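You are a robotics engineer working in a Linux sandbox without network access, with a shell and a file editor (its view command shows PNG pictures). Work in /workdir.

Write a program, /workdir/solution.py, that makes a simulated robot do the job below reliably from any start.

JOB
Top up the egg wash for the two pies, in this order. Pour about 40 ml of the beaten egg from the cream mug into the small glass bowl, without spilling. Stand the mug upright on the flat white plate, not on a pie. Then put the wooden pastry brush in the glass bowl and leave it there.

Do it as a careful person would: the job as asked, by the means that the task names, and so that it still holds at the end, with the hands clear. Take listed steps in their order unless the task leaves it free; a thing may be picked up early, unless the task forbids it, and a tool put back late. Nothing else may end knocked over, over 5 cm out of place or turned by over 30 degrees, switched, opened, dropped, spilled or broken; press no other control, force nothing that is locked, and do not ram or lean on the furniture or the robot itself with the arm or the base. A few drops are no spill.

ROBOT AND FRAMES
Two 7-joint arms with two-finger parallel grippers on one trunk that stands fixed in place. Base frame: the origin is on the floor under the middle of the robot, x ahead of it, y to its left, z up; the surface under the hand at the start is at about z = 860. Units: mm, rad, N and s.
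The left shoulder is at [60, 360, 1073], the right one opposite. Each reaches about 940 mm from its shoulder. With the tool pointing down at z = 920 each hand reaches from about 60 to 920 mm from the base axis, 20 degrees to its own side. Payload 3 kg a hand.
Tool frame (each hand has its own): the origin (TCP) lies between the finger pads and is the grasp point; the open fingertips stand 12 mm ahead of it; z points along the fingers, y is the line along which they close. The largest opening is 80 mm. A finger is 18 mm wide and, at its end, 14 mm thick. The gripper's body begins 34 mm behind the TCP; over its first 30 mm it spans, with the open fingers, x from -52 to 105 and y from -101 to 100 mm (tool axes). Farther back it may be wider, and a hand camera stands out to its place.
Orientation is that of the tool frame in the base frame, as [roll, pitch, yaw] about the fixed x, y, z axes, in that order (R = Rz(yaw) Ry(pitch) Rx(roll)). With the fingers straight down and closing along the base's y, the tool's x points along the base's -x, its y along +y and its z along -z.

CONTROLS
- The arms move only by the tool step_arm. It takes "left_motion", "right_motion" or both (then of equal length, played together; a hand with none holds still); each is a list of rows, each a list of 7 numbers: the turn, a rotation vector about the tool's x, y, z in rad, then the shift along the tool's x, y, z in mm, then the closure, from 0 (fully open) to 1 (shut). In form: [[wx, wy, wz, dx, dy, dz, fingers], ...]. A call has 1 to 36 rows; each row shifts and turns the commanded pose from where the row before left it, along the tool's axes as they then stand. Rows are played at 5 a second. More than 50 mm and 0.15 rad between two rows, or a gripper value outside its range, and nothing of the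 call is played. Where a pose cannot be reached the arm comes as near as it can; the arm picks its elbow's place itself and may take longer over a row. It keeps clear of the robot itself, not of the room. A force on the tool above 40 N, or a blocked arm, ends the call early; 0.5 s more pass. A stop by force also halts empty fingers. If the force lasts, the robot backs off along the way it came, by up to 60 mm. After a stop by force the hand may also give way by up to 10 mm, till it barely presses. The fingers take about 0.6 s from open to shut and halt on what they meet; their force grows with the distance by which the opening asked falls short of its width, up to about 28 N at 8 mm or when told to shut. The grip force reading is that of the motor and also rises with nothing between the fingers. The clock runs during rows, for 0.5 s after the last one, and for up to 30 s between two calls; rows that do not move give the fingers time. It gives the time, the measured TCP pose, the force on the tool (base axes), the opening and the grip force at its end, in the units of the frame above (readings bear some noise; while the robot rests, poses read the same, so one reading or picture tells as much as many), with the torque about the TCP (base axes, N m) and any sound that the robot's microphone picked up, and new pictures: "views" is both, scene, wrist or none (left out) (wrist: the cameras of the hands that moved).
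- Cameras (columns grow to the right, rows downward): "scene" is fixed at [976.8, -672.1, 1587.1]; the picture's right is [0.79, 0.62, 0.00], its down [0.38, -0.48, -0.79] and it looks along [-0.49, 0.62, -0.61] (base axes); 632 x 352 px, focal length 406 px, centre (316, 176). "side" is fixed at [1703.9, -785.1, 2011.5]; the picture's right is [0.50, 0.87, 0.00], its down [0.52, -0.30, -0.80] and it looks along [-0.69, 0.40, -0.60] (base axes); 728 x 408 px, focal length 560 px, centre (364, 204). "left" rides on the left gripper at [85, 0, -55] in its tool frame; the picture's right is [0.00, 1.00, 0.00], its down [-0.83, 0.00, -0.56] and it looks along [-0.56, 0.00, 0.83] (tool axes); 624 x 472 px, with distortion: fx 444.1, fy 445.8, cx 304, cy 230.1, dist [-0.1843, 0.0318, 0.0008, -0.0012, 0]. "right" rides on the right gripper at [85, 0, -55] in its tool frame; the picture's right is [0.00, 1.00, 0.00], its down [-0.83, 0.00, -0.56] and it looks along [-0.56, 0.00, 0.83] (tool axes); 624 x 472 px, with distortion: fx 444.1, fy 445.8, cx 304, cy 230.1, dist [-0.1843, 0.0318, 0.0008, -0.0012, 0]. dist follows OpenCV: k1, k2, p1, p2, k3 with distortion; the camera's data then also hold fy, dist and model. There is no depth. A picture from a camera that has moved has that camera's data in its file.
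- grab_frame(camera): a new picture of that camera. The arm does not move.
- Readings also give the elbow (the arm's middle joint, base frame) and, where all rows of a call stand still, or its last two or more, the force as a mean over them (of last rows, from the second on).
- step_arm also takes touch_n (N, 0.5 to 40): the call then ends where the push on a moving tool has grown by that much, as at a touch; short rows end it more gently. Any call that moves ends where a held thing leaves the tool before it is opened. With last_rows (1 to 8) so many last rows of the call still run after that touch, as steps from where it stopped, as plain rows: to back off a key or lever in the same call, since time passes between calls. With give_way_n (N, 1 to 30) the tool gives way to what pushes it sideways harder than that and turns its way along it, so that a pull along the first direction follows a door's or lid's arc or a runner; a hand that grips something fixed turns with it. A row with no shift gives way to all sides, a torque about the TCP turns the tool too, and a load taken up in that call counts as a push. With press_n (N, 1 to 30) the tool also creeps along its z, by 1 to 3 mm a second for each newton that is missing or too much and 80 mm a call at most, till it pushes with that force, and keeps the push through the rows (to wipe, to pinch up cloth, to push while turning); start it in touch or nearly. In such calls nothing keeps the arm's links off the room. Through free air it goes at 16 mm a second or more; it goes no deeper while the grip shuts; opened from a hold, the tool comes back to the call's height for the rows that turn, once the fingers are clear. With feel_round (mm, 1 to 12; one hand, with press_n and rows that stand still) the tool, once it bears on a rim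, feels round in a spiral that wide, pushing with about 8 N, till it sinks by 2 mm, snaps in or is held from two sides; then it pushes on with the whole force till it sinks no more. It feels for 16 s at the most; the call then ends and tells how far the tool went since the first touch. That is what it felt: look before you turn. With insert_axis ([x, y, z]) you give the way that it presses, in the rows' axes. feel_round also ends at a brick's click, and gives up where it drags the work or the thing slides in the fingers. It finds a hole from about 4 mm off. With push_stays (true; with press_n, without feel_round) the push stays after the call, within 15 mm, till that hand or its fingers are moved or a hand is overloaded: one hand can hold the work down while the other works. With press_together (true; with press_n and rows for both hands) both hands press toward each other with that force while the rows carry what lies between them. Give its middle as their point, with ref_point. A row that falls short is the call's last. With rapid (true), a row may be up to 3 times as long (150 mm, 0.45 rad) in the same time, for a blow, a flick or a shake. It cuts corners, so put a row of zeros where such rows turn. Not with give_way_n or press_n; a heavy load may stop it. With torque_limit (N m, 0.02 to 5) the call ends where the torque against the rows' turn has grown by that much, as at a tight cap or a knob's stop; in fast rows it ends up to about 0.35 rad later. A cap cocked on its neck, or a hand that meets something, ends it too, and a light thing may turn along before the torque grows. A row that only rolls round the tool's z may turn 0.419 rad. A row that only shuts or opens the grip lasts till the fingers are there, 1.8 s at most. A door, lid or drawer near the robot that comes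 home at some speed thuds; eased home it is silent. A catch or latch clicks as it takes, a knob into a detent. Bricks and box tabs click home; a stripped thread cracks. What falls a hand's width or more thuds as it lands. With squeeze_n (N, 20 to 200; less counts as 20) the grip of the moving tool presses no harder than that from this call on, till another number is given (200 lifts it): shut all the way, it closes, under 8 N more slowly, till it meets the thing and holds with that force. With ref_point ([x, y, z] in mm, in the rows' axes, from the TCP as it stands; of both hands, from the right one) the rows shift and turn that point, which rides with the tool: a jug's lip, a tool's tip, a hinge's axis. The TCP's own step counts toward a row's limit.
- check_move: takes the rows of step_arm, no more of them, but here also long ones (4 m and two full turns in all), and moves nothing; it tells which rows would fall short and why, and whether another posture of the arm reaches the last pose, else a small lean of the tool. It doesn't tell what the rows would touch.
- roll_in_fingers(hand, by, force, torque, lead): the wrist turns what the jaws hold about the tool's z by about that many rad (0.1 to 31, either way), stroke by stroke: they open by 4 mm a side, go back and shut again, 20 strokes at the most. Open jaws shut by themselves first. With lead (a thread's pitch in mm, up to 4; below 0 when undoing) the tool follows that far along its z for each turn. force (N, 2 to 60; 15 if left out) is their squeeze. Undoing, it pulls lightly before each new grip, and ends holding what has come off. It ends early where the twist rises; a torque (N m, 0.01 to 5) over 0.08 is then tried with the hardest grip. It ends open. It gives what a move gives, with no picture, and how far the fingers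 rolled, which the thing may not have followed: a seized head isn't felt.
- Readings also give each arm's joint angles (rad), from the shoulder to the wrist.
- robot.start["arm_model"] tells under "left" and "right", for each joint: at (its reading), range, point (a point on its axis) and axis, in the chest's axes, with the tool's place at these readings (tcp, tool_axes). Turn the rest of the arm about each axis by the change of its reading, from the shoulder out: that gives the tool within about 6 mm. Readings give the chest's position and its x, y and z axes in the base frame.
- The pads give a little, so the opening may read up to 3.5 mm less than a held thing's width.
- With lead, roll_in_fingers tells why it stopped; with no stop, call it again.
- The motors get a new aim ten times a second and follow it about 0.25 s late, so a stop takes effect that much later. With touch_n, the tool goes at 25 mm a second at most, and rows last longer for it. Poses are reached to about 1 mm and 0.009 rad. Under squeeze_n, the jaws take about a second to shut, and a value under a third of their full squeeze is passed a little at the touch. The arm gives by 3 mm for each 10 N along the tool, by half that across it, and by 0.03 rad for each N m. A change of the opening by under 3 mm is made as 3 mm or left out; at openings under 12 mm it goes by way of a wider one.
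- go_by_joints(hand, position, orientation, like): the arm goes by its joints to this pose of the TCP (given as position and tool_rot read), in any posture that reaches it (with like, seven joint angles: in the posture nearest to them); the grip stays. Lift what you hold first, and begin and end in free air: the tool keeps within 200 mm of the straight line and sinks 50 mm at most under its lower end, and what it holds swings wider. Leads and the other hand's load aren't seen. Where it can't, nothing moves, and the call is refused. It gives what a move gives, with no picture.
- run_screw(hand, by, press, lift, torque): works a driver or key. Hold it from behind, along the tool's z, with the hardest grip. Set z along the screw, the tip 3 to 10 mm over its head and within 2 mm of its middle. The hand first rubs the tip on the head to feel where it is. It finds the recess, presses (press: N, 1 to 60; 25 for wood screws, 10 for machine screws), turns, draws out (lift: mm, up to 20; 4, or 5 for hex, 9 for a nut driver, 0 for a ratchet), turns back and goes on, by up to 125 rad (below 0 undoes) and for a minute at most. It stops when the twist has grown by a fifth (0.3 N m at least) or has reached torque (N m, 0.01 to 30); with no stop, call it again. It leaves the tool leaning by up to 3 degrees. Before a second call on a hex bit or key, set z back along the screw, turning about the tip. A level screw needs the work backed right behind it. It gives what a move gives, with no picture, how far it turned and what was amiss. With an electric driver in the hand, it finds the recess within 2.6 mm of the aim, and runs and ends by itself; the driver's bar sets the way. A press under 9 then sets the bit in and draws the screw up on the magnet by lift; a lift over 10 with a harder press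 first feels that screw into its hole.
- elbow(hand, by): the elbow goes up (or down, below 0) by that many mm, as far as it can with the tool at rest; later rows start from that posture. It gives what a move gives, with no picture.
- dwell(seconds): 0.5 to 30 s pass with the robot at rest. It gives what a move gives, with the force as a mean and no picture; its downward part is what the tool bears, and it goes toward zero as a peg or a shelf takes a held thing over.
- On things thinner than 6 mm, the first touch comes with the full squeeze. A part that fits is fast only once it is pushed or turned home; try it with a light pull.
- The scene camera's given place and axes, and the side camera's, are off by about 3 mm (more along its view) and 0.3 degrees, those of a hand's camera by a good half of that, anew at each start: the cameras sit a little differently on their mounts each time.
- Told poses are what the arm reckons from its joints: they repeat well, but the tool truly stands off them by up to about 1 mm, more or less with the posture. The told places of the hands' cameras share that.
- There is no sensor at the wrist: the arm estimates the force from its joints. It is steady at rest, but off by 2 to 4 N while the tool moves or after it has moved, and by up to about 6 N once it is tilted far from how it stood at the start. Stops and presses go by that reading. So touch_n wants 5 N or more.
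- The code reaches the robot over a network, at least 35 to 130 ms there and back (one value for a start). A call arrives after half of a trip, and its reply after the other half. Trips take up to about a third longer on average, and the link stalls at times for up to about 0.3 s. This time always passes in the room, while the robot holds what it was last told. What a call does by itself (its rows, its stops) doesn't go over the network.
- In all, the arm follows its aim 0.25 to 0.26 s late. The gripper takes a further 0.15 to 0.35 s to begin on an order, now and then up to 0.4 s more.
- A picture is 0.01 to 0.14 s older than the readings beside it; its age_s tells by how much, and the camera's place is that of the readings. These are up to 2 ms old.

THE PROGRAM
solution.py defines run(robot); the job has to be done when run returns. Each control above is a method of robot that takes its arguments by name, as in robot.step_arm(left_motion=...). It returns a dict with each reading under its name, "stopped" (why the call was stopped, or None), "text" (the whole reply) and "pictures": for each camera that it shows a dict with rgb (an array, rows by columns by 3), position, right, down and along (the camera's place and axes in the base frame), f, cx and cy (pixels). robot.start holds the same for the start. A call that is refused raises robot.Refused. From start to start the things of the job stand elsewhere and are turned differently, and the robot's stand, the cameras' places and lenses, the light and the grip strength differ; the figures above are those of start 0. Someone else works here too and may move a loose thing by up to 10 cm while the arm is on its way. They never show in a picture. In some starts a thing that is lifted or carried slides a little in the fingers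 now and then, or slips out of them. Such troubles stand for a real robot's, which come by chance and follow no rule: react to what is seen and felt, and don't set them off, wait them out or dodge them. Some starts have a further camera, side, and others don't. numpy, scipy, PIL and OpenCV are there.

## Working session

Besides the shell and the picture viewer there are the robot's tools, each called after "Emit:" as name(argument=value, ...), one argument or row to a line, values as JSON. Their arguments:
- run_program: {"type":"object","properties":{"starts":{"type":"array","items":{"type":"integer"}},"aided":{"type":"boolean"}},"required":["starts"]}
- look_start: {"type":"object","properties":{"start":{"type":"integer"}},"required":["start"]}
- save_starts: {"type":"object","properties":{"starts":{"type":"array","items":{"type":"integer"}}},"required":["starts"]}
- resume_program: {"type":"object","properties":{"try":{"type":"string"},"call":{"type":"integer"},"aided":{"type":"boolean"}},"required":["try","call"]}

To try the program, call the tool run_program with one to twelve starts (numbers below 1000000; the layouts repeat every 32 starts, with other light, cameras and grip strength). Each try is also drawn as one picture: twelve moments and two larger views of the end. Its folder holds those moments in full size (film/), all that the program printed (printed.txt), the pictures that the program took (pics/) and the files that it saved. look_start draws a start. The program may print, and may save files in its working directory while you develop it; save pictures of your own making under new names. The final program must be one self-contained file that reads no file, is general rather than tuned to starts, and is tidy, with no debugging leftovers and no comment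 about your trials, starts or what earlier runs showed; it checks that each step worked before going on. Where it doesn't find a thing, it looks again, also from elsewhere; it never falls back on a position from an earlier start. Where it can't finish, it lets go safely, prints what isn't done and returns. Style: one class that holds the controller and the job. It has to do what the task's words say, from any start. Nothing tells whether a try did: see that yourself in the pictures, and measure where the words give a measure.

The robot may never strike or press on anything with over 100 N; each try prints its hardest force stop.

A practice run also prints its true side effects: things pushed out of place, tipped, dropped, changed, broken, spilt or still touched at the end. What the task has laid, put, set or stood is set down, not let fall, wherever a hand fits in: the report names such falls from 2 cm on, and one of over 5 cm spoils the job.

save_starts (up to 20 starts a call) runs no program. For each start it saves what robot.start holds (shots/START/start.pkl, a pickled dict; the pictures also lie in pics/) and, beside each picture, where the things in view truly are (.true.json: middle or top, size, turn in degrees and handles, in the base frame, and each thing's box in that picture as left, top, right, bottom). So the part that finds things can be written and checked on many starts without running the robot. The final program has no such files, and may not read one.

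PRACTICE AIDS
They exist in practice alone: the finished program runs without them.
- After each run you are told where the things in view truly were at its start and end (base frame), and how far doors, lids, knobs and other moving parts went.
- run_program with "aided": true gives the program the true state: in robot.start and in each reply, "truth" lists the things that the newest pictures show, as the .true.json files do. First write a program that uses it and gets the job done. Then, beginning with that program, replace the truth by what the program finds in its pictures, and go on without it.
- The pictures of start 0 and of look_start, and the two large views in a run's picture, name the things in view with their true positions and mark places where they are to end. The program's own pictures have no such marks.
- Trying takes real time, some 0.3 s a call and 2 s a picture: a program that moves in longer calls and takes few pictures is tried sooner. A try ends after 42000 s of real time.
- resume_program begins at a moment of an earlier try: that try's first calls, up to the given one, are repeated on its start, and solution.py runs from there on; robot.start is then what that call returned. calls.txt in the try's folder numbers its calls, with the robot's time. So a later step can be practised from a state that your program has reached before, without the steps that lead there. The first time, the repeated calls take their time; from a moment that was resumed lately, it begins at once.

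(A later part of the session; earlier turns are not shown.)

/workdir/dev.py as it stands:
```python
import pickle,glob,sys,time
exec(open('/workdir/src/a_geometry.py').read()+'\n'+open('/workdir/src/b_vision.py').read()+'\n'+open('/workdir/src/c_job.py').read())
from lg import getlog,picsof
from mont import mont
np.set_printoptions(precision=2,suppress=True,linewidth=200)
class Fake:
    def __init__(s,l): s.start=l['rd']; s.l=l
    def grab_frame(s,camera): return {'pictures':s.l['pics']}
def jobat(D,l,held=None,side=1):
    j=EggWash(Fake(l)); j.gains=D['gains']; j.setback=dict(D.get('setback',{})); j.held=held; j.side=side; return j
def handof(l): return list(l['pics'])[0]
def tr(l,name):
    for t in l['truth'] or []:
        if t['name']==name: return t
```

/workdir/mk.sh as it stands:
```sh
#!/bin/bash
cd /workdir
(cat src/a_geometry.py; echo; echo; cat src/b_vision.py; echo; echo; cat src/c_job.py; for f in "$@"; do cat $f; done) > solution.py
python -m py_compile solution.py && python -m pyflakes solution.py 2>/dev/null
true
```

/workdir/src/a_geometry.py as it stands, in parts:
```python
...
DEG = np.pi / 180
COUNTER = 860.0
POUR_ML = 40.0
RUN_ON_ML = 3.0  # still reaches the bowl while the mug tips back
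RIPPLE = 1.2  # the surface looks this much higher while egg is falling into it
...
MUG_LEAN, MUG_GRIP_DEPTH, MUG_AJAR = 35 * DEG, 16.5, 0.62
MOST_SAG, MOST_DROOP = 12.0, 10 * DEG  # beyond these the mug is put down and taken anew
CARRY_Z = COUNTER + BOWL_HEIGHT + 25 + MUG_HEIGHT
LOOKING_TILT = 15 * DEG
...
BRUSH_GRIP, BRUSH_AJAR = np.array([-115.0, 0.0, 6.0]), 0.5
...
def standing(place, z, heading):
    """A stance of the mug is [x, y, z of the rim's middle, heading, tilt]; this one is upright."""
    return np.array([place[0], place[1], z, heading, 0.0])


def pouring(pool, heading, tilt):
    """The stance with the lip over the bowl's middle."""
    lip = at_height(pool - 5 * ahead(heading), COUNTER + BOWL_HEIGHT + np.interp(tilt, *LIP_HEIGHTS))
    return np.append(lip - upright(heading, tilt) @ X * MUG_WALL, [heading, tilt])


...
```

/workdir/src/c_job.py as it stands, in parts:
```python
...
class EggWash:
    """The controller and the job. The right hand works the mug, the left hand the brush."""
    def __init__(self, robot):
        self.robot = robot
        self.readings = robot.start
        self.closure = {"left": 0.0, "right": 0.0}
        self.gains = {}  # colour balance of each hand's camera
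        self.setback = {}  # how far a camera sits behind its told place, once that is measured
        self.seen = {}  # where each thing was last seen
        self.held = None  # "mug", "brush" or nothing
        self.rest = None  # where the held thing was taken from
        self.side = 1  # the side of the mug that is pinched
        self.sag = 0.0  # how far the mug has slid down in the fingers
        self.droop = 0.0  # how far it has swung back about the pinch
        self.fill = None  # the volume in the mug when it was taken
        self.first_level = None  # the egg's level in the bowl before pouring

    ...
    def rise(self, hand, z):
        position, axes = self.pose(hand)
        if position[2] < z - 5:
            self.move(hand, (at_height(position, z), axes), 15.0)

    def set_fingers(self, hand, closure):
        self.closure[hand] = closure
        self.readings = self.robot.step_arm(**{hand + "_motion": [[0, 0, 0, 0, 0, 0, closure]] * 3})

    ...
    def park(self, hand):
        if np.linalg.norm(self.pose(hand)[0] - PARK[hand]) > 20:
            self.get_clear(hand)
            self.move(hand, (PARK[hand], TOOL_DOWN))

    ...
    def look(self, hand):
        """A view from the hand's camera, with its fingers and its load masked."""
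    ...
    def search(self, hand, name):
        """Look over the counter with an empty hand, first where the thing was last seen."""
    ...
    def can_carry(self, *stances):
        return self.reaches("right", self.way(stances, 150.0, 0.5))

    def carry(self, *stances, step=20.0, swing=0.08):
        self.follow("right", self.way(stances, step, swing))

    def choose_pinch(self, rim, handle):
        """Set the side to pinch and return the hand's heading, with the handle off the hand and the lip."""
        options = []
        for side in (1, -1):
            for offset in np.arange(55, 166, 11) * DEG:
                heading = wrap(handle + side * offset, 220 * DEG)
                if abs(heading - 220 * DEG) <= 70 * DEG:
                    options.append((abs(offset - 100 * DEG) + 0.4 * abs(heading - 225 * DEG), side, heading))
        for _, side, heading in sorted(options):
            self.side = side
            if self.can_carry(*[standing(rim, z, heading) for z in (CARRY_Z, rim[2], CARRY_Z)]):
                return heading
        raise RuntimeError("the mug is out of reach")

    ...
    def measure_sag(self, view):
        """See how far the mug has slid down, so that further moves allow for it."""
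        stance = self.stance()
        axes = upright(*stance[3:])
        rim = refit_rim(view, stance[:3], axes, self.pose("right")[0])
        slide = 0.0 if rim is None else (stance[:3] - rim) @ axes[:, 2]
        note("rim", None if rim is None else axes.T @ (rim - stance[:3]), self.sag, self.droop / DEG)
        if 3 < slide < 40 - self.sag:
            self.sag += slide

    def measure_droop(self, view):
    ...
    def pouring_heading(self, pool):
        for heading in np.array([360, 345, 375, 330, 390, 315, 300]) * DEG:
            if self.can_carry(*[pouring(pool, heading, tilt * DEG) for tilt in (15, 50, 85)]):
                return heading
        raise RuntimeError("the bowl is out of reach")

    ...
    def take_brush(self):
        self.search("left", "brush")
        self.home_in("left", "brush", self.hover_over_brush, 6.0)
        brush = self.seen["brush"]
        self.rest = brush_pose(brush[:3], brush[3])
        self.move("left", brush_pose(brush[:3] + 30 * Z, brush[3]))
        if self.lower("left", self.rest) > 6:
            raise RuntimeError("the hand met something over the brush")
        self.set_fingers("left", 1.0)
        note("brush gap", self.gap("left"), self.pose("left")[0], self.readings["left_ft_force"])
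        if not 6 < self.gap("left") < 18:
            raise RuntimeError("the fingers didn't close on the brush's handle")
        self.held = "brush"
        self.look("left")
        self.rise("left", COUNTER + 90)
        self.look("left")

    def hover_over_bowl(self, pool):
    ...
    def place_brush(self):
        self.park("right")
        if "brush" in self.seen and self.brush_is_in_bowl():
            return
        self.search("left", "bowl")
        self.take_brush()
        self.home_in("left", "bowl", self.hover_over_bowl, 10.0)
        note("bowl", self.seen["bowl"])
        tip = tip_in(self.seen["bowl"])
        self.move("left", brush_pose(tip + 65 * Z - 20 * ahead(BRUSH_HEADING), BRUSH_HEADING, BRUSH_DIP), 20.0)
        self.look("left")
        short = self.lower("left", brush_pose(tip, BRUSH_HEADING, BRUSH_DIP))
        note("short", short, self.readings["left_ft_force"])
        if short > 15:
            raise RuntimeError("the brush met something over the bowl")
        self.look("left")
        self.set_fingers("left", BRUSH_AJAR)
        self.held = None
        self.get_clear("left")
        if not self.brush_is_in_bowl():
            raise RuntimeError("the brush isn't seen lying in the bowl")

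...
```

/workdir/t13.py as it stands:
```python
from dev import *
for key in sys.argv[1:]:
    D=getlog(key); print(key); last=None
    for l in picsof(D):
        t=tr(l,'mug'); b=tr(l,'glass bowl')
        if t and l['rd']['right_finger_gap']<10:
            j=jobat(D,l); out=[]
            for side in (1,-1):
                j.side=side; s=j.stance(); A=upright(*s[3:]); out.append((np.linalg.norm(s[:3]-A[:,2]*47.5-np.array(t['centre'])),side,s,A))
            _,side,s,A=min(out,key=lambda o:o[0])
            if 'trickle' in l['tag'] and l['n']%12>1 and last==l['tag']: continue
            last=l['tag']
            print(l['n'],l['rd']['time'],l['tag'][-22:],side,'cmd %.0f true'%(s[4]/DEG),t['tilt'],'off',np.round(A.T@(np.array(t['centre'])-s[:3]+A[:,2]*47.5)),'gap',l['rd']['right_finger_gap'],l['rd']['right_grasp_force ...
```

```bash
cd /workdir && grep -v "  t " runs/027_start52/notes.txt | cut -c1-130 | head -70; grep "  t " runs/027_start52/notes.txt | cut -c1-70 | tail -42; python t13.py 027_start52 | cut -c1-110
```

```text
16 setback 2.352759246456986
23 inside 0.197 6.1
25 rim [ 4.4  1.3 -8.1] 0.0 0.0
31 droop 5.5
36 pool [473.5 167.2 880.7] 0.0 88.32811229113229
37 rim [4.4 2.1 4.7] 8.136783858544058 5.5
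40 droop 10.5
40 base [473.1 167.4 880.7] 59.75185735651397
46 pool [473.7 167.1 880.5] -0.7248320000003863 88.32811229113229
47 rim [4.6 2.2 1.9] 8.136783858544058 10.5
81 inside 0.199 6.5
83 rim [  4.9   0.1 -13.8] 0.0 0.0
83 droop 5.5
112 inside 0.201 6.1
114 rim [ 5.7  0.8 -7.3] 0.0 0.0
119 droop 12.0
119 pool [473.4 167.6 880.7] 0.1800479999998401 82.97079649922624
120 rim [4.1 2.  1. ] 7.315486534801511 12.0
152 inside 0.211 6.1
154 rim [ 5.6  0.2 -5.7] 0.0 0.0
159 droop 13.5
159 pool [473.4 167.6 880.7] 0.09008199999991984 86.61509911547331
160 rim [ 4.   2.1 -1.2] 5.735428514966747 13.5
192 inside 0.216 6.1
194 rim [ 5.3  1.3 -8. ] 0.0 0.0
199 pool [473.4 167.6 880.7] -0.1805120000003526 87.28525029550254
200 rim [4.2 2.  6.5] 7.986524208872547 0.0
203 base [472.9 167.7 880.7] 59.94222046661171
239 droop 4.5
245 pool [473.8 167.3 888.8] 44.50326799999811 87.28525029550254
275 rim [4.9 2.3 4.4] 7.986524208872547 4.5
295 end [897.  -22.5 961.5] [914.8 -17.9 880. ] [900.  -24.8 961.5   7.    0. ]
314 brush gap 11.8 [372.1  69.6 874.5] [-0.8, 1.2, -0.3]
324 leaning [None, None]
335 brush gap 11.8 [373.7  67.7 873.1] [1.9, -1.0, 1.5]
340 bowl [473.2 165.4 888.2]
343 short 0.803847577293368 [2.1, 0.6, 0.1]
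350 leaning [np.float64(1.5707963267948966), np.float64(1.6057029118347832)]
205   t 268.1 tilt 60.9 real 61.1 amount -5.1
207   t 268.9 tilt 61.9 real 61.9 amount -5.7
209   t 269.7 tilt 62.9 real 62.7 amount -7.0
211   t 270.6 tilt 63.9 real 64.0 amount -6.2
213   t 271.4 tilt 64.9 real 65.0 amount 0.2
215   t 272.4 tilt 65.9 real 66.1 amount 0.8
217   t 273.2 tilt 66.9 real 66.9 amount 4.6
219   t 274.1 tilt 67.9 real 67.7 amount 7.5
221   t 274.9 tilt 68.9 real 69.1 amount 9.8
223   t 275.8 tilt 69.9 real 69.9 amount 15.4
225   t 276.6 tilt 70.9 real 70.9 amount 20.4
227   t 277.5 tilt 71.9 real 71.9 amount 23.3
229   t 278.3 tilt 72.8 real 73.1 amount 29.0
231   t 279.1 tilt 73.3 real 73.4 amount 32.0
233   t 280.1 tilt 73.7 real 73.4 amount 30.3
235   t 280.9 tilt 74.2 real 74.1 amount 36.3
237   t 281.8 tilt 74.6 real 74.6 amount 36.7
239   t 282.6 tilt 75.0 real 70.4 amount 39.2
027_start52
23 25.4 pour/take_mug 1 cmd -0 true 0 off [  3. -16.  -1.] gap 6.1 43.9 [471.0, 167.0]
25 27.8 ur/take_mug/check_grip 1 cmd -0 true 2 off [  2. -15.  -2.] gap 6.1 44.0 [471.0, 167.0]
31 38.8 pour/home_in/look 1 cmd 15 true 12 off [  3. -15.  -4.] gap 6.1 44.1 [471.0, 167.0]
36 42.5 pour/home_in/look 1 cmd 20 true 17 off [  3. -15.  -4.] gap 6.1 43.5 [471.0, 167.0]
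37 42.5 pour/check_grip 1 cmd 20 true 17 off [  3. -15.  -4.] gap 6.1 43.5 [471.0, 167.0]
40 47.6 pour/trickle/look 1 cmd 60 true 53 off [  5. -15.  -6.] gap 6.1 43.6 [471.0, 167.0]
46 52.2 pour/home_in/look 1 cmd 25 true 18 off [  6. -15.  -4.] gap 6.1 43.7 [471.0, 167.0]
47 52.2 pour/check_grip 1 cmd 25 true 18 off [  6. -15.  -4.] gap 6.1 43.7 [471.0, 167.0]
81 98.2 pour/take_mug 1 cmd -0 true 1 off [  1. -16.  -1.] gap 6.5 44.1 [471.0, 167.0]
83 100.4 ur/take_mug/check_grip 1 cmd 0 true 3 off [  3. -15. -10.] gap 6.1 43.9 [471.0, 167.0]
112 132.5 pour/take_mug 1 cmd -0 true 0 off [  2. -16.  -0.] gap 6.1 44.0 [471.0, 167.0]
114 134.7 ur/take_mug/check_grip 1 cmd 0 true 2 off [  2. -15.  -2.] gap 6.1 43.7 [471.0, 167.0]
119 145.8 pour/home_in/look 1 cmd 15 true 6 off [  7. -15.  -7.] gap 6.1 43.4 [471.0, 167.0]
120 145.8 pour/check_grip 1 cmd 15 true 6 off [  7. -15.  -7.] gap 6.1 43.4 [471.0, 167.0]
152 191.3 pour/take_mug 1 cmd -0 true 1 off [  2. -16.  -1.] gap 6.1 44.1 [471.0, 167.0]
154 193.5 ur/take_mug/check_grip 1 cmd 0 true 2 off [  2. -15.  -3.] gap 6.1 43.8 [471.0, 167.0]
159 204.7 pour/home_in/look 1 cmd 15 true 5 off [  7. -15.  -7.] gap 6.1 44.1 [471.0, 167.0]
160 204.7 pour/check_grip 1 cmd 15 true 5 off [  7. -15.  -7.] gap 6.1 44.1 [471.0, 167.0]
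192 249.4 pour/take_mug 1 cmd -0 true 1 off [  2. -16.  -1.] gap 6.1 44.5 [471.0, 167.0]
194 251.7 ur/take_mug/check_grip 1 cmd 0 true 2 off [  2. -15.  -2.] gap 6.1 44.2 [471.0, 167.0]
199 262.1 pour/home_in/look 1 cmd 15 true 16 off [  1. -15.  -2.] gap 6.1 44.1 [471.0, 167.0]
200 262.1 pour/check_grip 1 cmd 15 true 16 off [  1. -15.  -2.] gap 6.1 44.1 [471.0, 167.0]
203 267.0 pour/trickle/look 1 cmd 60 true 61 off [  2. -15.  -2.] gap 6.1 43.9 [471.0, 167.0]
205 268.1 pour/trickle/look 1 cmd 61 true 62 off [  2. -14.  -3.] gap 6.1 43.5 [471.0, 167.0]
217 273.2 pour/trickle/look 1 cmd 67 true 68 off [  2. -15.  -2.] gap 6.1 44.2 [471.0, 167.0]
229 278.3 pour/trickle/look 1 cmd 73 true 74 off [  2. -15.  -2.] gap 6.1 44.3 [471.0, 167.0]
245 288.8 pour/home_in/look 1 cmd 19 true 20 off [  2. -16.  -2.] gap 6.1 44.5 [471.0, 167.0]
256 297.2 stand_mug/home_in/look 1 cmd 5 true 6 off [  2. -14.  -1.] gap 6.1 43.7 [471.0, 167.0]
274 299.3 stand_mug/home_in/look 1 cmd 4 true 5 off [  2. -14.  -2.] gap 6.1 44.1 [471.0, 167.0]
275 299.3 stand_mug 1 cmd 4 true 5 off [  2. -14.  -2.] gap 6.1 44.1 [471.0, 167.0]
```

```bash
cd /workdir && python - <<'EOF'
import glob,re,numpy as np
R=[]
for f in sorted(glob.glob('runs/02[2567]_*/notes.txt')):
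    N=open(f).read().splitlines(); am=[]
    for x in N:
        m=re.search(r't ([\d.]+) tilt ([\d.]+) real [\d.]+ amount (-?[\d.]+)',x)
        if m: am.append([float(g) for g in m.groups()])
        m=re.search(r'pool \[.*\] (-?[\d.]+) ([\d.]+)',x)
        if m and am:
            a=np.array(am); 
            if a[-1,2]>30: print(f[5:-10],'fill %.0f'%float(m.group(2)),'dt %.2f'%np.median(np.diff(a[:,0])),a[-6:,2],'final %.1f'%float(m.group(1))); R.append((a[-1,2],float(m.group(1)),np.median(np.diff(a[:,0])),a[-3:,2].mean()))
            am=[]
R=np.array(R); print(R.mean(0),R.std(0),np.corrcoef(R.T).round(2))
EOF
```

```text
022_start31 fill 0 dt 0.80 [19.5 23.5 28.  33.  35.5 37.5] final 40.0
022_start32 fill 1 dt 1.00 [15.1 22.1 27.5 31.1 36.3 38.5] final 38.1
022_start36 fill 1 dt 0.90 [19.3 24.3 29.2 31.2 34.9 37.5] final 36.8
022_start38 fill 1 dt 0.90 [22.6 25.6 30.3 32.5 36.7 38. ] final 37.5
022_start39 fill 2 dt 0.90 [33.5 34.7 35.4 34.2 36.7 41. ] final 43.5
022_start40 fill 0 dt 0.90 [19.9 26.2 28.7 32.3 35.3 38.1] final 38.9
022_start43 fill 0 dt 0.90 [21.8 25.4 28.8 34.5 36.  37.1] final 38.2
025_start16 fill 96 dt 1.00 [21.3 24.5 31.  33.5 36.1 37.7] final 42.2
025_start37 fill 104 dt 0.95 [16.9 22.6 26.7 32.1 35.3 37.7] final 40.6
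025_start38 fill 98 dt 0.90 [17.9 22.9 25.6 31.  34.9 38.8] final 37.6
025_start39 fill 97 dt 0.90 [23.8 29.5 32.2 34.1 36.6 39.9] final 41.3
025_start44 fill 89 dt 0.80 [16.1 17.4 22.9 28.8 30.  32.5] final 41.5
025_start45 fill 104 dt 0.90 [16.  22.9 27.4 31.3 35.1 37.2] final 41.6
025_start46 fill 107 dt 0.90 [19.8 22.8 30.  33.2 35.  39.4] final 38.2
026_start16 fill 96 dt 1.00 [19.  22.3 27.5 31.3 34.8 37.4] final 41.5
026_start28 fill 107 dt 1.00 [16.  19.4 24.2 29.1 33.  36.9] final 38.1
026_start44 fill 89 dt 0.80 [23.3 29.5 34.1 35.4 36.9 39.1] final 42.9
026_start45 fill 107 dt 1.00 [24.3 28.9 32.4 35.2 35.9 38.7] final 42.1
027_start47 fill 86 dt 0.90 [22.4 25.7 29.7 32.4 35.4 37.1] final 40.1
027_start48 fill 102 dt 1.00 [18.7 22.8 26.8 30.3 34.8 37.4] final 40.1
027_start49 fill 109 dt 0.80 [21.7 26.6 31.2 35.  35.9 37.6] final 42.1
027_start50 fill 110 dt 0.90 [20.4 24.1 29.2 32.2 34.5 38. ] final 41.8
027_start51 fill 88 dt 0.85 [ 9.9 15.9 17.7 22.8 27.3 32.1] final 34.4
027_start51 fill 88 dt 0.85 [26.7 34.8 35.3 36.1 36.3 37.3] final 38.2
027_start52 fill 87 dt 0.80 [29.  32.  30.3 36.3 36.7 39.2] final 44.5
[37.668      40.05986904  0.902      35.02      ] [1.85940205 2.34508954 0.06852737 2.11991614] [[ 1.    0.42  0.19  0.9 ]
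 [ 0.42  1.   -0.13  0.53]
 [ 0.19 -0.13  1.    0.02]
 [ 0.9   0.53  0.02  1.  ]]
```

```bash
cd /workdir && python - <<'EOF'
p='src/a_geometry.py'; s=open(p).read()
s=s.replace("RUN_ON_ML = 3.0","RUN_ON_ML = 4.0").replace("12.0, 10 * DEG","12.0, 17 * DEG")
open(p,'w').write(s)
p='src/c_job.py'; s=open(p).read()
a='''        if 3 < slide < 40 - self.sag:
            self.sag += slide
'''
assert a in s
s=s.replace(a,'''        if abs(slide) > 3:
            self.sag = np.clip(self.sag + slide, 0, 35)
''')
open(p,'w').write(s)
EOF
cat > dbg3.py <<'EOF'

def note(*a): pass
def run(robot):
    j = EggWash(robot)
    j.park('left')
    j.carry(standing((380, -200), CARRY_Z + 60, 230 * DEG), step=35, swing=0.1)
    j.carry(standing((420, -50), CARRY_Z + 60, 330 * DEG), step=35, swing=0.1)
    for pool in ((371, 117), (471, 167), (300, 200), (540, 220), (400, 20)):
        pool = np.array([*pool, 881.0])
        for side in (1, -1):
            j.side = side; out = []
            for heading in (360, 345, 375):
                best = None
                for droop in (0, 8, 16, 24):
                    j.droop = droop * DEG
                    if not j.can_carry(*[pouring(pool, heading * DEG, t * DEG) for t in (15, 50, 80)]): break
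                    best = droop
                out.append((heading, best))
            print(pool[:2], side, out)
EOF
./mk.sh dbg3.py
```

```text
(no output)
```

Emit:
run_program(
  starts=[0],
  aided=true,
)

```text
start 0: the program ran to its end; ended at 15 s after 104 calls; force stops 0; side effects: none; picture: runs/028_start0/film.png
truly, at the start (base frame, mm): mug middle [371.0, -252.0, 907.0], turned 63.0 degrees; glass bowl middle [471.0, 117.0, 887.0], turned 90.0 degrees; side plate middle [848.0, 4.0, 870.0], turned -174.0 degrees; pastry brush middle [371.0, 1.0, 869.0], turned -87.0 degrees; meat pie middle [547.0, -292.0, 881.0], turned 90.0 degrees; fork middle [491.0, 209.0, 866.0], turned -38.0 degrees; meat pie middle [548.0, -72.0, 881.0], turned 90.0 degrees; rolling pin middle [659.0, 230.0, 881.0], turned -15.0 degrees; flour bag middle [627.0, -521.0, 946.0], turned 134.0 degrees
truly, at the end (base frame, mm): mug middle [371.0, -252.0, 907.0], turned 63.0 degrees; glass bowl middle [471.0, 117.0, 887.0], turned 90.0 degrees; side plate middle [848.0, 4.0, 870.0], turned -174.0 degrees; pastry brush middle [371.0, 1.0, 869.0], turned -87.0 degrees; meat pie middle [548.0, -72.0, 881.0], turned 90.0 degrees; fork middle [491.0, 209.0, 866.0], turned -38.0 degrees; meat pie middle [547.0, -292.0, 881.0], turned 90.0 degrees; rolling pin middle [659.0, 230.0, 881.0], turned -15.0 degrees
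[371. 117.] 1 [(360, 24), (345, 24), (375, 24)]
[371. 117.] -1 [(360, 24), (345, 24), (375, 24)]
[471. 167.] 1 [(360, 8), (345, 24), (375, 0)]
[471. 167.] -1 [(360, 24), (345, 24), (375, 8)]
[300. 200.] 1 [(360, 24), (345, 24), (375, 24)]
[300. 200.] -1 [(360, 24), (345, 24), (375, 24)]
[540. 220.] 1 [(360, None), (345, None), (375, None)]
[540. 220.] -1 [(360, None), (345, 16), (375, None)]
[400.  20.] 1 [(360, 24), (345, 24), (375, 24)]
[400.  20.] -1 [(360, 24), (345, 24), (375, 24)]
```

```bash
cd /workdir && sed -i 's/for pool in .*/for pool in ((540, 220), (471, 267), (571, 150), (471, 167)):/; s/for heading in (360, 345, 375)/for heading in (345, 330, 315, 300, 285, 270)/' dbg3.py && ./mk.sh dbg3.py
```

```text
(no output)
```

Emit:
run_program(
  starts=[0],
  aided=true,
)

```text
start 0: the program ran to its end; ended at 16 s after 131 calls; force stops 0; side effects: none; picture: runs/029_start0/film.png
truly, at the start (base frame, mm): mug middle [371.0, -252.0, 907.0], turned 63.0 degrees; glass bowl middle [471.0, 117.0, 887.0], turned 90.0 degrees; side plate middle [848.0, 4.0, 870.0], turned -174.0 degrees; pastry brush middle [371.0, 1.0, 869.0], turned -87.0 degrees; meat pie middle [547.0, -292.0, 881.0], turned 90.0 degrees; fork middle [491.0, 209.0, 866.0], turned -38.0 degrees; meat pie middle [548.0, -72.0, 881.0], turned 90.0 degrees; rolling pin middle [659.0, 230.0, 881.0], turned -15.0 degrees; flour bag middle [627.0, -521.0, 946.0], turned 134.0 degrees
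truly, at the end (base frame, mm): mug middle [371.0, -252.0, 907.0], turned 63.0 degrees; glass bowl middle [471.0, 117.0, 887.0], turned 90.0 degrees; side plate middle [848.0, 4.0, 870.0], turned -174.0 degrees; pastry brush middle [371.0, 1.0, 869.0], turned -87.0 degrees; meat pie middle [548.0, -72.0, 881.0], turned 90.0 degrees; fork middle [491.0, 209.0, 866.0], turned -38.0 degrees; meat pie middle [547.0, -292.0, 881.0], turned 90.0 degrees; rolling pin middle [659.0, 230.0, 881.0], turned -15.0 degrees
[540. 220.] 1 [(345, None), (330, None), (315, None), (300, None), (285, None), (270, None)]
[540. 220.] -1 [(345, 16), (330, 24), (315, 24), (300, 24), (285, None), (270, None)]
[471. 267.] 1 [(345, None), (330, None), (315, None), (300, None), (285, None), (270, None)]
[471. 267.] -1 [(345, 24), (330, 24), (315, 24), (300, None), (285, None), (270, None)]
[571. 150.] 1 [(345, None), (330, 8), (315, 24), (300, None), (285, None), (270, None)]
[571. 150.] -1 [(345, 24), (330, 24), (315, 24), (300, 24), (285, 24), (270, 24)]
[471. 167.] 1 [(345, 24), (330, 24), (315, 24), (300, 24), (285, 24), (270, 24)]
[471. 167.] -1 [(345, 24), (330, 24), (315, 24), (300, 24), (285, 24), (270, 24)]
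```

```bash
cd /workdir && python - <<'EOF'
p='src/c_job.py'; s=open(p).read()
def rep(a,b):
    global s
    assert s.count(a)==1,(a,s.count(a))
    s=s.replace(a,b)
rep('''        for heading in np.array([360, 345, 375, 330, 390, 315, 300]) * DEG:
            if self.can_carry(*[pouring(pool, heading, tilt * DEG) for tilt in (15, 50, 85)]):
                return heading
        raise''','''        tilts = (LOOKING_TILT, 50 * DEG, 95 * DEG - self.droop)
        for heading in np.array([360, 345, 375, 330, 390, 315, 300]) * DEG:
            if self.can_carry(*[pouring(pool, heading, tilt) for tilt in tilts]):
                return heading
        self.poor_side = self.side
        raise''')
rep("        self.sag = 0.0  #","        self.poor_side = None  # a side by which the arm couldn't reach the bowl\n        self.sag = 0.0  #")
rep('''                    options.append((abs(offset - 100 * DEG) + 0.4 * abs(heading - 225 * DEG), side, heading))
        for _, side, heading in sorted(options):''','''                    strain = abs(offset - 100 * DEG) + 0.4 * abs(heading - 225 * DEG)
                    options.append((side == self.poor_side, strain, side, heading))
        for *_, side, heading in sorted(options):''')
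# debug-only looks
rep('''        self.held = "brush"
        self.look("left")
        self.rise("left", COUNTER + 90)
        self.look("left")
''','''        self.held = "brush"
        self.rise("left", COUNTER + 90)
''')
rep('''        self.look("left")
        short = self''','''        short = self''')
rep('''        self.look("left")
        self.set_fingers("left", BRUSH_AJAR)''','''        self.set_fingers("left", BRUSH_AJAR)''')
open(p,'w').write(s)
EOF
./mk.sh dbg.py
```

```text
(no output)
```

Emit:
run_program(
  starts=[52,53,54,55,56,57,58,59,60,61,62,63],
  aided=true,
)

```text
start 52: the program ran to its end; ended at 128 s after 150 calls; force stops 0; side effects: none; picture: runs/030_start52/film.png
truly, at the start (base frame, mm): mug middle [386.0, -179.0, 907.0], turned 62.0 degrees; glass bowl middle [471.0, 167.0, 887.0], turned 90.0 degrees; side plate middle [914.0, -20.0, 870.0], turned 12.0 degrees; pastry brush middle [371.0, 51.0, 869.0], turned -87.0 degrees; meat pie middle [547.0, -242.0, 881.0], turned 90.0 degrees; flour bag middle [627.0, -471.0, 946.0], turned 134.0 degrees; rolling pin middle [659.0, 280.0, 881.0], turned -15.0 degrees; fork middle [491.0, 259.0, 866.0], turned -38.0 degrees; meat pie middle [548.0, -22.0, 881.0], turned 90.0 degrees; dough ball middle [588.0, -583.0, 884.0]
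truly, at the end (base frame, mm): mug middle [906.0, -34.0, 914.0], turned -50.0 degrees; glass bowl middle [471.0, 167.0, 887.0], turned 90.0 degrees; side plate middle [914.0, -20.0, 870.0], turned 12.0 degrees; pastry brush middle [472.0, 215.0, 919.0], turned -90.0 degrees; flour bag middle [627.0, -471.0, 946.0], turned 134.0 degrees; meat pie middle [547.0, -242.0, 881.0], turned 90.0 degrees; dough ball middle [588.0, -583.0, 884.0]; fork middle [491.0, 259.0, 866.0], turned -38.0 degrees
Poured 45 ml.
All done.

start 53: the program ran to its end; ended at 189 s after 165 calls; force stops 0; side effects: none; picture: runs/030_start53/film.png
truly, at the start (base frame, mm): mug middle [377.0, -361.0, 907.0], turned -6.0 degrees; glass bowl middle [471.0, 117.0, 887.0], turned 90.0 degrees; side plate middle [897.0, -171.0, 870.0], turned -47.0 degrees; pastry brush middle [371.0, 1.0, 869.0], turned -87.0 degrees; meat pie middle [547.0, -292.0, 881.0], turned 90.0 degrees; meat pie middle [548.0, -72.0, 881.0], turned 90.0 degrees; flour bag middle [627.0, -521.0, 946.0], turned 134.0 degrees; fork middle [491.0, 209.0, 866.0], turned -38.0 degrees; rolling pin middle [659.0, 230.0, 881.0], turned -15.0 degrees
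truly, at the end (base frame, mm): mug middle [893.0, -156.0, 914.0], turned 105.0 degrees; glass bowl middle [471.0, 117.0, 887.0], turned 90.0 degrees; side plate middle [897.0, -171.0, 870.0], turned -47.0 degrees; pastry brush middle [471.0, 165.0, 919.0], turned -90.0 degrees; flour bag middle [627.0, -521.0, 946.0], turned 134.0 degrees; meat pie middle [547.0, -292.0, 881.0], turned 90.0 degrees; dough ball middle [588.0, -633.0, 884.0]
Trouble with pouring 40 ml of egg into the bowl: the mug has slid too far in the fingers.
Poured 37 ml.
All done.

start 54: the program ran to its end; ended at 122 s after 110 calls; force stops 0; side effects: none; picture: runs/030_start54/film.png
truly, at the start (base frame, mm): mug middle [329.0, -279.0, 907.0], turned 164.0 degrees; glass bowl middle [421.0, 117.0, 887.0], turned 90.0 degrees; side plate middle [798.0, -97.0, 870.0], turned 18.0 degrees; pastry brush middle [321.0, 1.0, 869.0], turned -87.0 degrees; meat pie middle [497.0, -292.0, 881.0], turned 90.0 degrees; fork middle [441.0, 209.0, 866.0], turned -38.0 degrees; rolling pin middle [609.0, 230.0, 881.0], turned -15.0 degrees; meat pie middle [498.0, -72.0, 881.0], turned 90.0 degrees; flour bag middle [577.0, -521.0, 946.0], turned 134.0 degrees
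truly, at the end (base frame, mm): mug middle [804.0, -107.0, 914.0], turned -68.0 degrees; glass bowl middle [421.0, 117.0, 887.0], turned 90.0 degrees; side plate middle [798.0, -97.0, 870.0], turned 18.0 degrees; pastry brush middle [422.0, 165.0, 919.0], turned -90.0 degrees; flour bag middle [577.0, -521.0, 946.0], turned 134.0 degrees; meat pie middle [497.0, -292.0, 881.0], turned 90.0 degrees; dough ball middle [538.0, -633.0, 884.0]; frying pan middle [671.0, 545.0, 903.0], turned 70.0 degrees; fork middle [441.0, 209.0, 866.0], turned -38.0 degrees
Poured 41 ml.
All done.

start 55: the program ran to its end; ended at 121 s after 107 calls; force stops 0; side effects: none; picture: runs/030_start55/film.png
truly, at the start (base frame, mm): mug middle [314.0, -180.0, 907.0], turned -82.0 degrees; glass bowl middle [421.0, 117.0, 887.0], turned 90.0 degrees; side plate middle [852.0, -22.0, 870.0], turned 162.0 degrees; pastry brush middle [321.0, 1.0, 869.0], turned -87.0 degrees; rolling pin middle [609.0, 230.0, 881.0], turned -15.0 degrees; fork middle [441.0, 209.0, 866.0], turned -38.0 degrees; meat pie middle [497.0, -292.0, 881.0], turned 90.0 degrees; meat pie middle [498.0, -72.0, 881.0], turned 90.0 degrees; flour bag middle [577.0, -521.0, 946.0], turned 134.0 degrees; frying pan middle [671.0, 545.0, 903.0], turned 70.0 degrees
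truly, at the end (base frame, mm): mug middle [848.0, -10.0, 914.0], turned 114.0 degrees; glass bowl middle [421.0, 117.0, 887.0], turned 90.0 degrees; side plate middle [852.0, -22.0, 870.0], turned 162.0 degrees; pastry brush middle [422.0, 164.0, 919.0], turned -90.0 degrees; flour bag middle [577.0, -521.0, 946.0], turned 134.0 degrees; meat pie middle [497.0, -292.0, 881.0], turned 90.0 degrees; dough ball middle [538.0, -633.0, 884.0]; frying pan middle [671.0, 545.0, 903.0], turned 70.0 degrees; fork middle [441.0, 209.0, 866.0], turned -38.0 degrees
Poured 39 ml.
All done.

start 56: the program ran to its end; ended at 125 s after 107 calls; force stops 0; side effects: none; picture: runs/030_start56/film.png
truly, at the start (base frame, mm): mug middle [326.0, -237.0, 907.0], turned 57.0 degrees; glass bowl middle [421.0, 117.0, 887.0], turned 90.0 degrees; side plate middle [871.0, -128.0, 870.0], turned -33.0 degrees; pastry brush middle [321.0, 1.0, 869.0], turned -87.0 degrees; rolling pin middle [609.0, 230.0, 881.0], turned -15.0 degrees; meat pie middle [497.0, -292.0, 881.0], turned 90.0 degrees; flour bag middle [577.0, -521.0, 946.0], turned 134.0 degrees; fork middle [441.0, 209.0, 866.0], turned -38.0 degrees; meat pie middle [498.0, -72.0, 881.0], turned 90.0 degrees; frying pan middle [671.0, 545.0, 903.0], turned 70.0 degrees
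truly, at the end (base frame, mm): mug middle [880.0, -142.0, 914.0], turned -72.0 degrees; glass bowl middle [421.0, 117.0, 887.0], turned 90.0 degrees; side plate middle [871.0, -128.0, 870.0], turned -33.0 degrees; pastry brush middle [421.0, 165.0, 919.0], turned -89.0 degrees; flour bag middle [577.0, -521.0, 946.0], turned 134.0 degrees; meat pie middle [497.0, -292.0, 881.0], turned 90.0 degrees; dough ball middle [538.0, -633.0, 884.0]; frying pan middle [671.0, 545.0, 903.0], turned 70.0 degrees; fork middle [441.0, 209.0, 866.0], turned -38.0 degrees
Poured 42 ml.
All done.

start 57: the program ran to its end; ended at 130 s after 110 calls; force stops 0; side effects: none; picture: runs/030_start57/film.png
truly, at the start (base frame, mm): mug middle [322.0, -216.0, 907.0], turned 13.0 degrees; glass bowl middle [421.0, 67.0, 887.0], turned 90.0 degrees; side plate middle [763.0, -136.0, 870.0], turned 164.0 degrees; pastry brush middle [321.0, -49.0, 869.0], turned -87.0 degrees; meat pie middle [497.0, -342.0, 881.0], turned 90.0 degrees; meat pie middle [498.0, -122.0, 881.0], turned 90.0 degrees; rolling pin middle [609.0, 180.0, 881.0], turned -15.0 degrees; flour bag middle [577.0, -571.0, 946.0], turned 134.0 degrees; frying pan middle [671.0, 495.0, 903.0], turned 70.0 degrees; fork middle [441.0, 159.0, 866.0], turned -38.0 degrees; hob power key middle [814.0, 442.0, 866.0], slid to -0.0 (shut 0.0, open 2.0)
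truly, at the end (base frame, mm): mug middle [756.0, -124.0, 914.0], turned 107.0 degrees; glass bowl middle [421.0, 67.0, 887.0], turned 90.0 degrees; side plate middle [763.0, -136.0, 870.0], turned 164.0 degrees; pastry brush middle [423.0, 116.0, 919.0], turned -91.0 degrees; meat pie middle [497.0, -342.0, 881.0], turned 90.0 degrees; flour bag middle [577.0, -571.0, 946.0], turned 134.0 degrees; frying pan middle [671.0, 495.0, 903.0], turned 70.0 degrees
truly, parts that move: hob power key slides from 0 (shut) to 2 (open) mm: -0 at the start, -0 to -0 on the way, -0 at the end
Poured 38 ml.
All done.

start 58: the program ran to its end; ended at 128 s after 111 calls; force stops 0; side effects: none; picture: runs/030_start58/film.png
truly, at the start (base frame, mm): mug middle [322.0, -264.0, 907.0], turned -109.0 degrees; glass bowl middle [421.0, 67.0, 887.0], turned 90.0 degrees; side plate middle [785.0, -171.0, 870.0], turned 81.0 degrees; pastry brush middle [321.0, -49.0, 869.0], turned -87.0 degrees; meat pie middle [497.0, -342.0, 881.0], turned 90.0 degrees; rolling pin middle [609.0, 180.0, 881.0], turned -15.0 degrees; flour bag middle [577.0, -571.0, 946.0], turned 134.0 degrees; meat pie middle [498.0, -122.0, 881.0], turned 90.0 degrees; fork middle [441.0, 159.0, 866.0], turned -38.0 degrees; frying pan middle [671.0, 495.0, 903.0], turned 70.0 degrees; pastry trimmings middle [662.0, -656.0, 876.0]
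truly, at the end (base frame, mm): mug middle [788.0, -156.0, 914.0], turned 99.0 degrees; glass bowl middle [421.0, 67.0, 887.0], turned 90.0 degrees; side plate middle [785.0, -171.0, 870.0], turned 81.0 degrees; pastry brush middle [421.0, 115.0, 919.0], turned -89.0 degrees; meat pie middle [497.0, -342.0, 881.0], turned 90.0 degrees; flour bag middle [577.0, -571.0, 946.0], turned 134.0 degrees; frying pan middle [671.0, 495.0, 903.0], turned 70.0 degrees
Poured 38 ml.
All done.

start 59: the program ran to its end; ended at 262 s after 202 calls; force stops 0; side effects: none; picture: runs/030_start59/film.png
truly, at the start (base frame, mm): mug middle [311.0, -229.0, 907.0], turned 93.0 degrees; glass bowl middle [421.0, 67.0, 887.0], turned 90.0 degrees; side plate middle [764.0, -261.0, 870.0], turned 156.0 degrees; pastry brush middle [321.0, -49.0, 869.0], turned -87.0 degrees; flour bag middle [577.0, -571.0, 946.0], turned 134.0 degrees; rolling pin middle [609.0, 180.0, 881.0], turned -15.0 degrees; meat pie middle [497.0, -342.0, 881.0], turned 90.0 degrees; fork middle [441.0, 159.0, 866.0], turned -38.0 degrees; meat pie middle [498.0, -122.0, 881.0], turned 90.0 degrees; pastry trimmings middle [662.0, -656.0, 876.0]; dough ball middle [538.0, -683.0, 884.0]; frying pan middle [671.0, 495.0, 903.0], turned 70.0 degrees
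truly, at the end (base frame, mm): mug middle [770.0, -273.0, 914.0], turned -79.0 degrees; glass bowl middle [421.0, 67.0, 887.0], turned 91.0 degrees; side plate middle [764.0, -261.0, 870.0], turned 157.0 degrees; pastry brush middle [422.0, 116.0, 919.0], turned -90.0 degrees; meat pie middle [497.0, -342.0, 881.0], turned 90.0 degrees; flour bag middle [577.0, -571.0, 946.0], turned 134.0 degrees; frying pan middle [671.0, 495.0, 903.0], turned 70.0 degrees
Trouble with pouring 40 ml of egg into the bowl: the mug slipped out of the fingers.
Trouble with pouring 40 ml of egg into the bowl: the mug has slid too far in the fingers.
Trouble with pouring 40 ml of egg into the bowl: the mug has slid too far in the fingers.
Poured 37 ml.
All done.

start 60: the program ran to its end; ended at 125 s after 120 calls; force stops 0; side effects: none; picture: runs/030_start60/film.png
truly, at the start (base frame, mm): mug middle [363.0, -301.0, 907.0], turned 82.0 degrees; glass bowl middle [471.0, 167.0, 887.0], turned 90.0 degrees; side plate middle [768.0, 55.0, 870.0], turned 102.0 degrees; pastry brush middle [371.0, 51.0, 869.0], turned -87.0 degrees; rolling pin middle [659.0, 280.0, 881.0], turned -15.0 degrees; meat pie middle [547.0, -242.0, 881.0], turned 90.0 degrees; flour bag middle [627.0, -471.0, 946.0], turned 134.0 degrees; fork middle [491.0, 259.0, 866.0], turned -38.0 degrees; frying pan middle [721.0, 595.0, 903.0], turned 70.0 degrees; meat pie middle [548.0, -22.0, 881.0], turned 90.0 degrees; dough ball middle [588.0, -583.0, 884.0]; pastry trimmings middle [712.0, -556.0, 876.0]; hob power key middle [864.0, 542.0, 866.0], slid to -0.0 (shut 0.0, open 2.0)
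truly, at the end (base frame, mm): mug middle [779.0, 46.0, 914.0], turned -54.0 degrees; glass bowl middle [471.0, 167.0, 887.0], turned 90.0 degrees; side plate middle [768.0, 55.0, 870.0], turned 102.0 degrees; pastry brush middle [471.0, 216.0, 919.0], turned -90.0 degrees; flour bag middle [627.0, -471.0, 946.0], turned 134.0 degrees; meat pie middle [547.0, -242.0, 881.0], turned 90.0 degrees; dough ball middle [588.0, -583.0, 884.0]; fork middle [491.0, 259.0, 866.0], turned -38.0 degrees
truly, parts that move: hob power key slides from 0 (shut) to 2 (open) mm: -0 at the start, -0 to -0 on the way, -0 at the end
Poured 40 ml.
All done.

start 61: the program ran to its end; ended at 131 s after 111 calls; force stops 0; side effects: none; picture: runs/030_start61/film.png
truly, at the start (base frame, mm): mug middle [328.0, -181.0, 907.0], turned -128.0 degrees; glass bowl middle [421.0, 167.0, 887.0], turned 90.0 degrees; side plate middle [827.0, -69.0, 870.0], turned 178.0 degrees; pastry brush middle [321.0, 51.0, 869.0], turned -87.0 degrees; meat pie middle [497.0, -242.0, 881.0], turned 90.0 degrees; flour bag middle [577.0, -471.0, 946.0], turned 134.0 degrees; meat pie middle [498.0, -22.0, 881.0], turned 90.0 degrees; rolling pin middle [609.0, 280.0, 881.0], turned -15.0 degrees; fork middle [441.0, 259.0, 866.0], turned -38.0 degrees; frying pan middle [671.0, 595.0, 903.0], turned 70.0 degrees; pastry trimmings middle [662.0, -556.0, 876.0]
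truly, at the end (base frame, mm): mug middle [825.0, -55.0, 914.0], turned 88.0 degrees; glass bowl middle [421.0, 167.0, 887.0], turned 90.0 degrees; side plate middle [827.0, -69.0, 870.0], turned 178.0 degrees; pastry brush middle [422.0, 215.0, 919.0], turned -91.0 degrees; flour bag middle [577.0, -471.0, 946.0], turned 134.0 degrees; meat pie middle [497.0, -242.0, 881.0], turned 90.0 degrees; dough ball middle [538.0, -583.0, 884.0]; fork middle [441.0, 259.0, 866.0], turned -38.0 degrees; frying pan middle [671.0, 595.0, 903.0], turned 70.0 degrees
Poured 39 ml.
All done.

start 62: the program ran to its end; ended at 137 s after 119 calls; force stops 0; side effects: none; picture: runs/030_start62/film.png
truly, at the start (base frame, mm): mug middle [309.0, -318.0, 907.0], turned -93.0 degrees; glass bowl middle [421.0, 117.0, 887.0], turned 90.0 degrees; side plate middle [792.0, -93.0, 870.0], turned 131.0 degrees; pastry brush middle [321.0, 1.0, 869.0], turned -87.0 degrees; meat pie middle [497.0, -292.0, 881.0], turned 90.0 degrees; flour bag middle [577.0, -521.0, 946.0], turned 134.0 degrees; rolling pin middle [609.0, 230.0, 881.0], turned -15.0 degrees; fork middle [441.0, 209.0, 866.0], turned -38.0 degrees; meat pie middle [498.0, -72.0, 881.0], turned 90.0 degrees; dough ball middle [538.0, -633.0, 884.0]; pastry trimmings middle [662.0, -606.0, 876.0]; frying pan middle [671.0, 545.0, 903.0], turned 70.0 degrees
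truly, at the end (base frame, mm): mug middle [789.0, -81.0, 914.0], turned 111.0 degrees; glass bowl middle [421.0, 117.0, 887.0], turned 90.0 degrees; side plate middle [792.0, -93.0, 870.0], turned 131.0 degrees; pastry brush middle [423.0, 164.0, 919.0], turned -90.0 degrees; flour bag middle [577.0, -521.0, 946.0], turned 134.0 degrees; meat pie middle [497.0, -292.0, 881.0], turned 90.0 degrees; dough ball middle [538.0, -633.0, 884.0]; frying pan middle [671.0, 545.0, 903.0], turned 70.0 degrees; fork middle [441.0, 209.0, 866.0], turned -38.0 degrees
truly, parts that move: top baking unit drawer slides from 0 (shut) to 453 (open) mm: 0 at the start, 0 to 0 on the way, 0 at the end
Poured 39 ml.
All done.

start 63: the program ran to its end; ended at 121 s after 109 calls; force stops 0; side effects: none; picture: runs/030_start63/film.png
truly, at the start (base frame, mm): mug middle [324.0, -215.0, 907.0], turned -118.0 degrees; glass bowl middle [421.0, 117.0, 887.0], turned 90.0 degrees; side plate middle [711.0, 26.0, 870.0], turned 84.0 degrees; pastry brush middle [321.0, 1.0, 869.0], turned -87.0 degrees; meat pie middle [497.0, -292.0, 881.0], turned 90.0 degrees; rolling pin middle [609.0, 230.0, 881.0], turned -15.0 degrees; fork middle [441.0, 209.0, 866.0], turned -38.0 degrees; flour bag middle [577.0, -521.0, 946.0], turned 134.0 degrees; meat pie middle [498.0, -72.0, 881.0], turned 90.0 degrees
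truly, at the end (base frame, mm): mug middle [710.0, 42.0, 914.0], turned 106.0 degrees; glass bowl middle [421.0, 117.0, 887.0], turned 90.0 degrees; side plate middle [711.0, 26.0, 870.0], turned 84.0 degrees; pastry brush middle [423.0, 164.0, 919.0], turned -90.0 degrees; flour bag middle [577.0, -521.0, 946.0], turned 134.0 degrees; meat pie middle [497.0, -292.0, 881.0], turned 90.0 degrees; dough ball middle [538.0, -633.0, 884.0]; frying pan middle [671.0, 545.0, 903.0], turned 70.0 degrees; fork middle [441.0, 209.0, 866.0], turned -38.0 degrees
Poured 43 ml.
All done.
```

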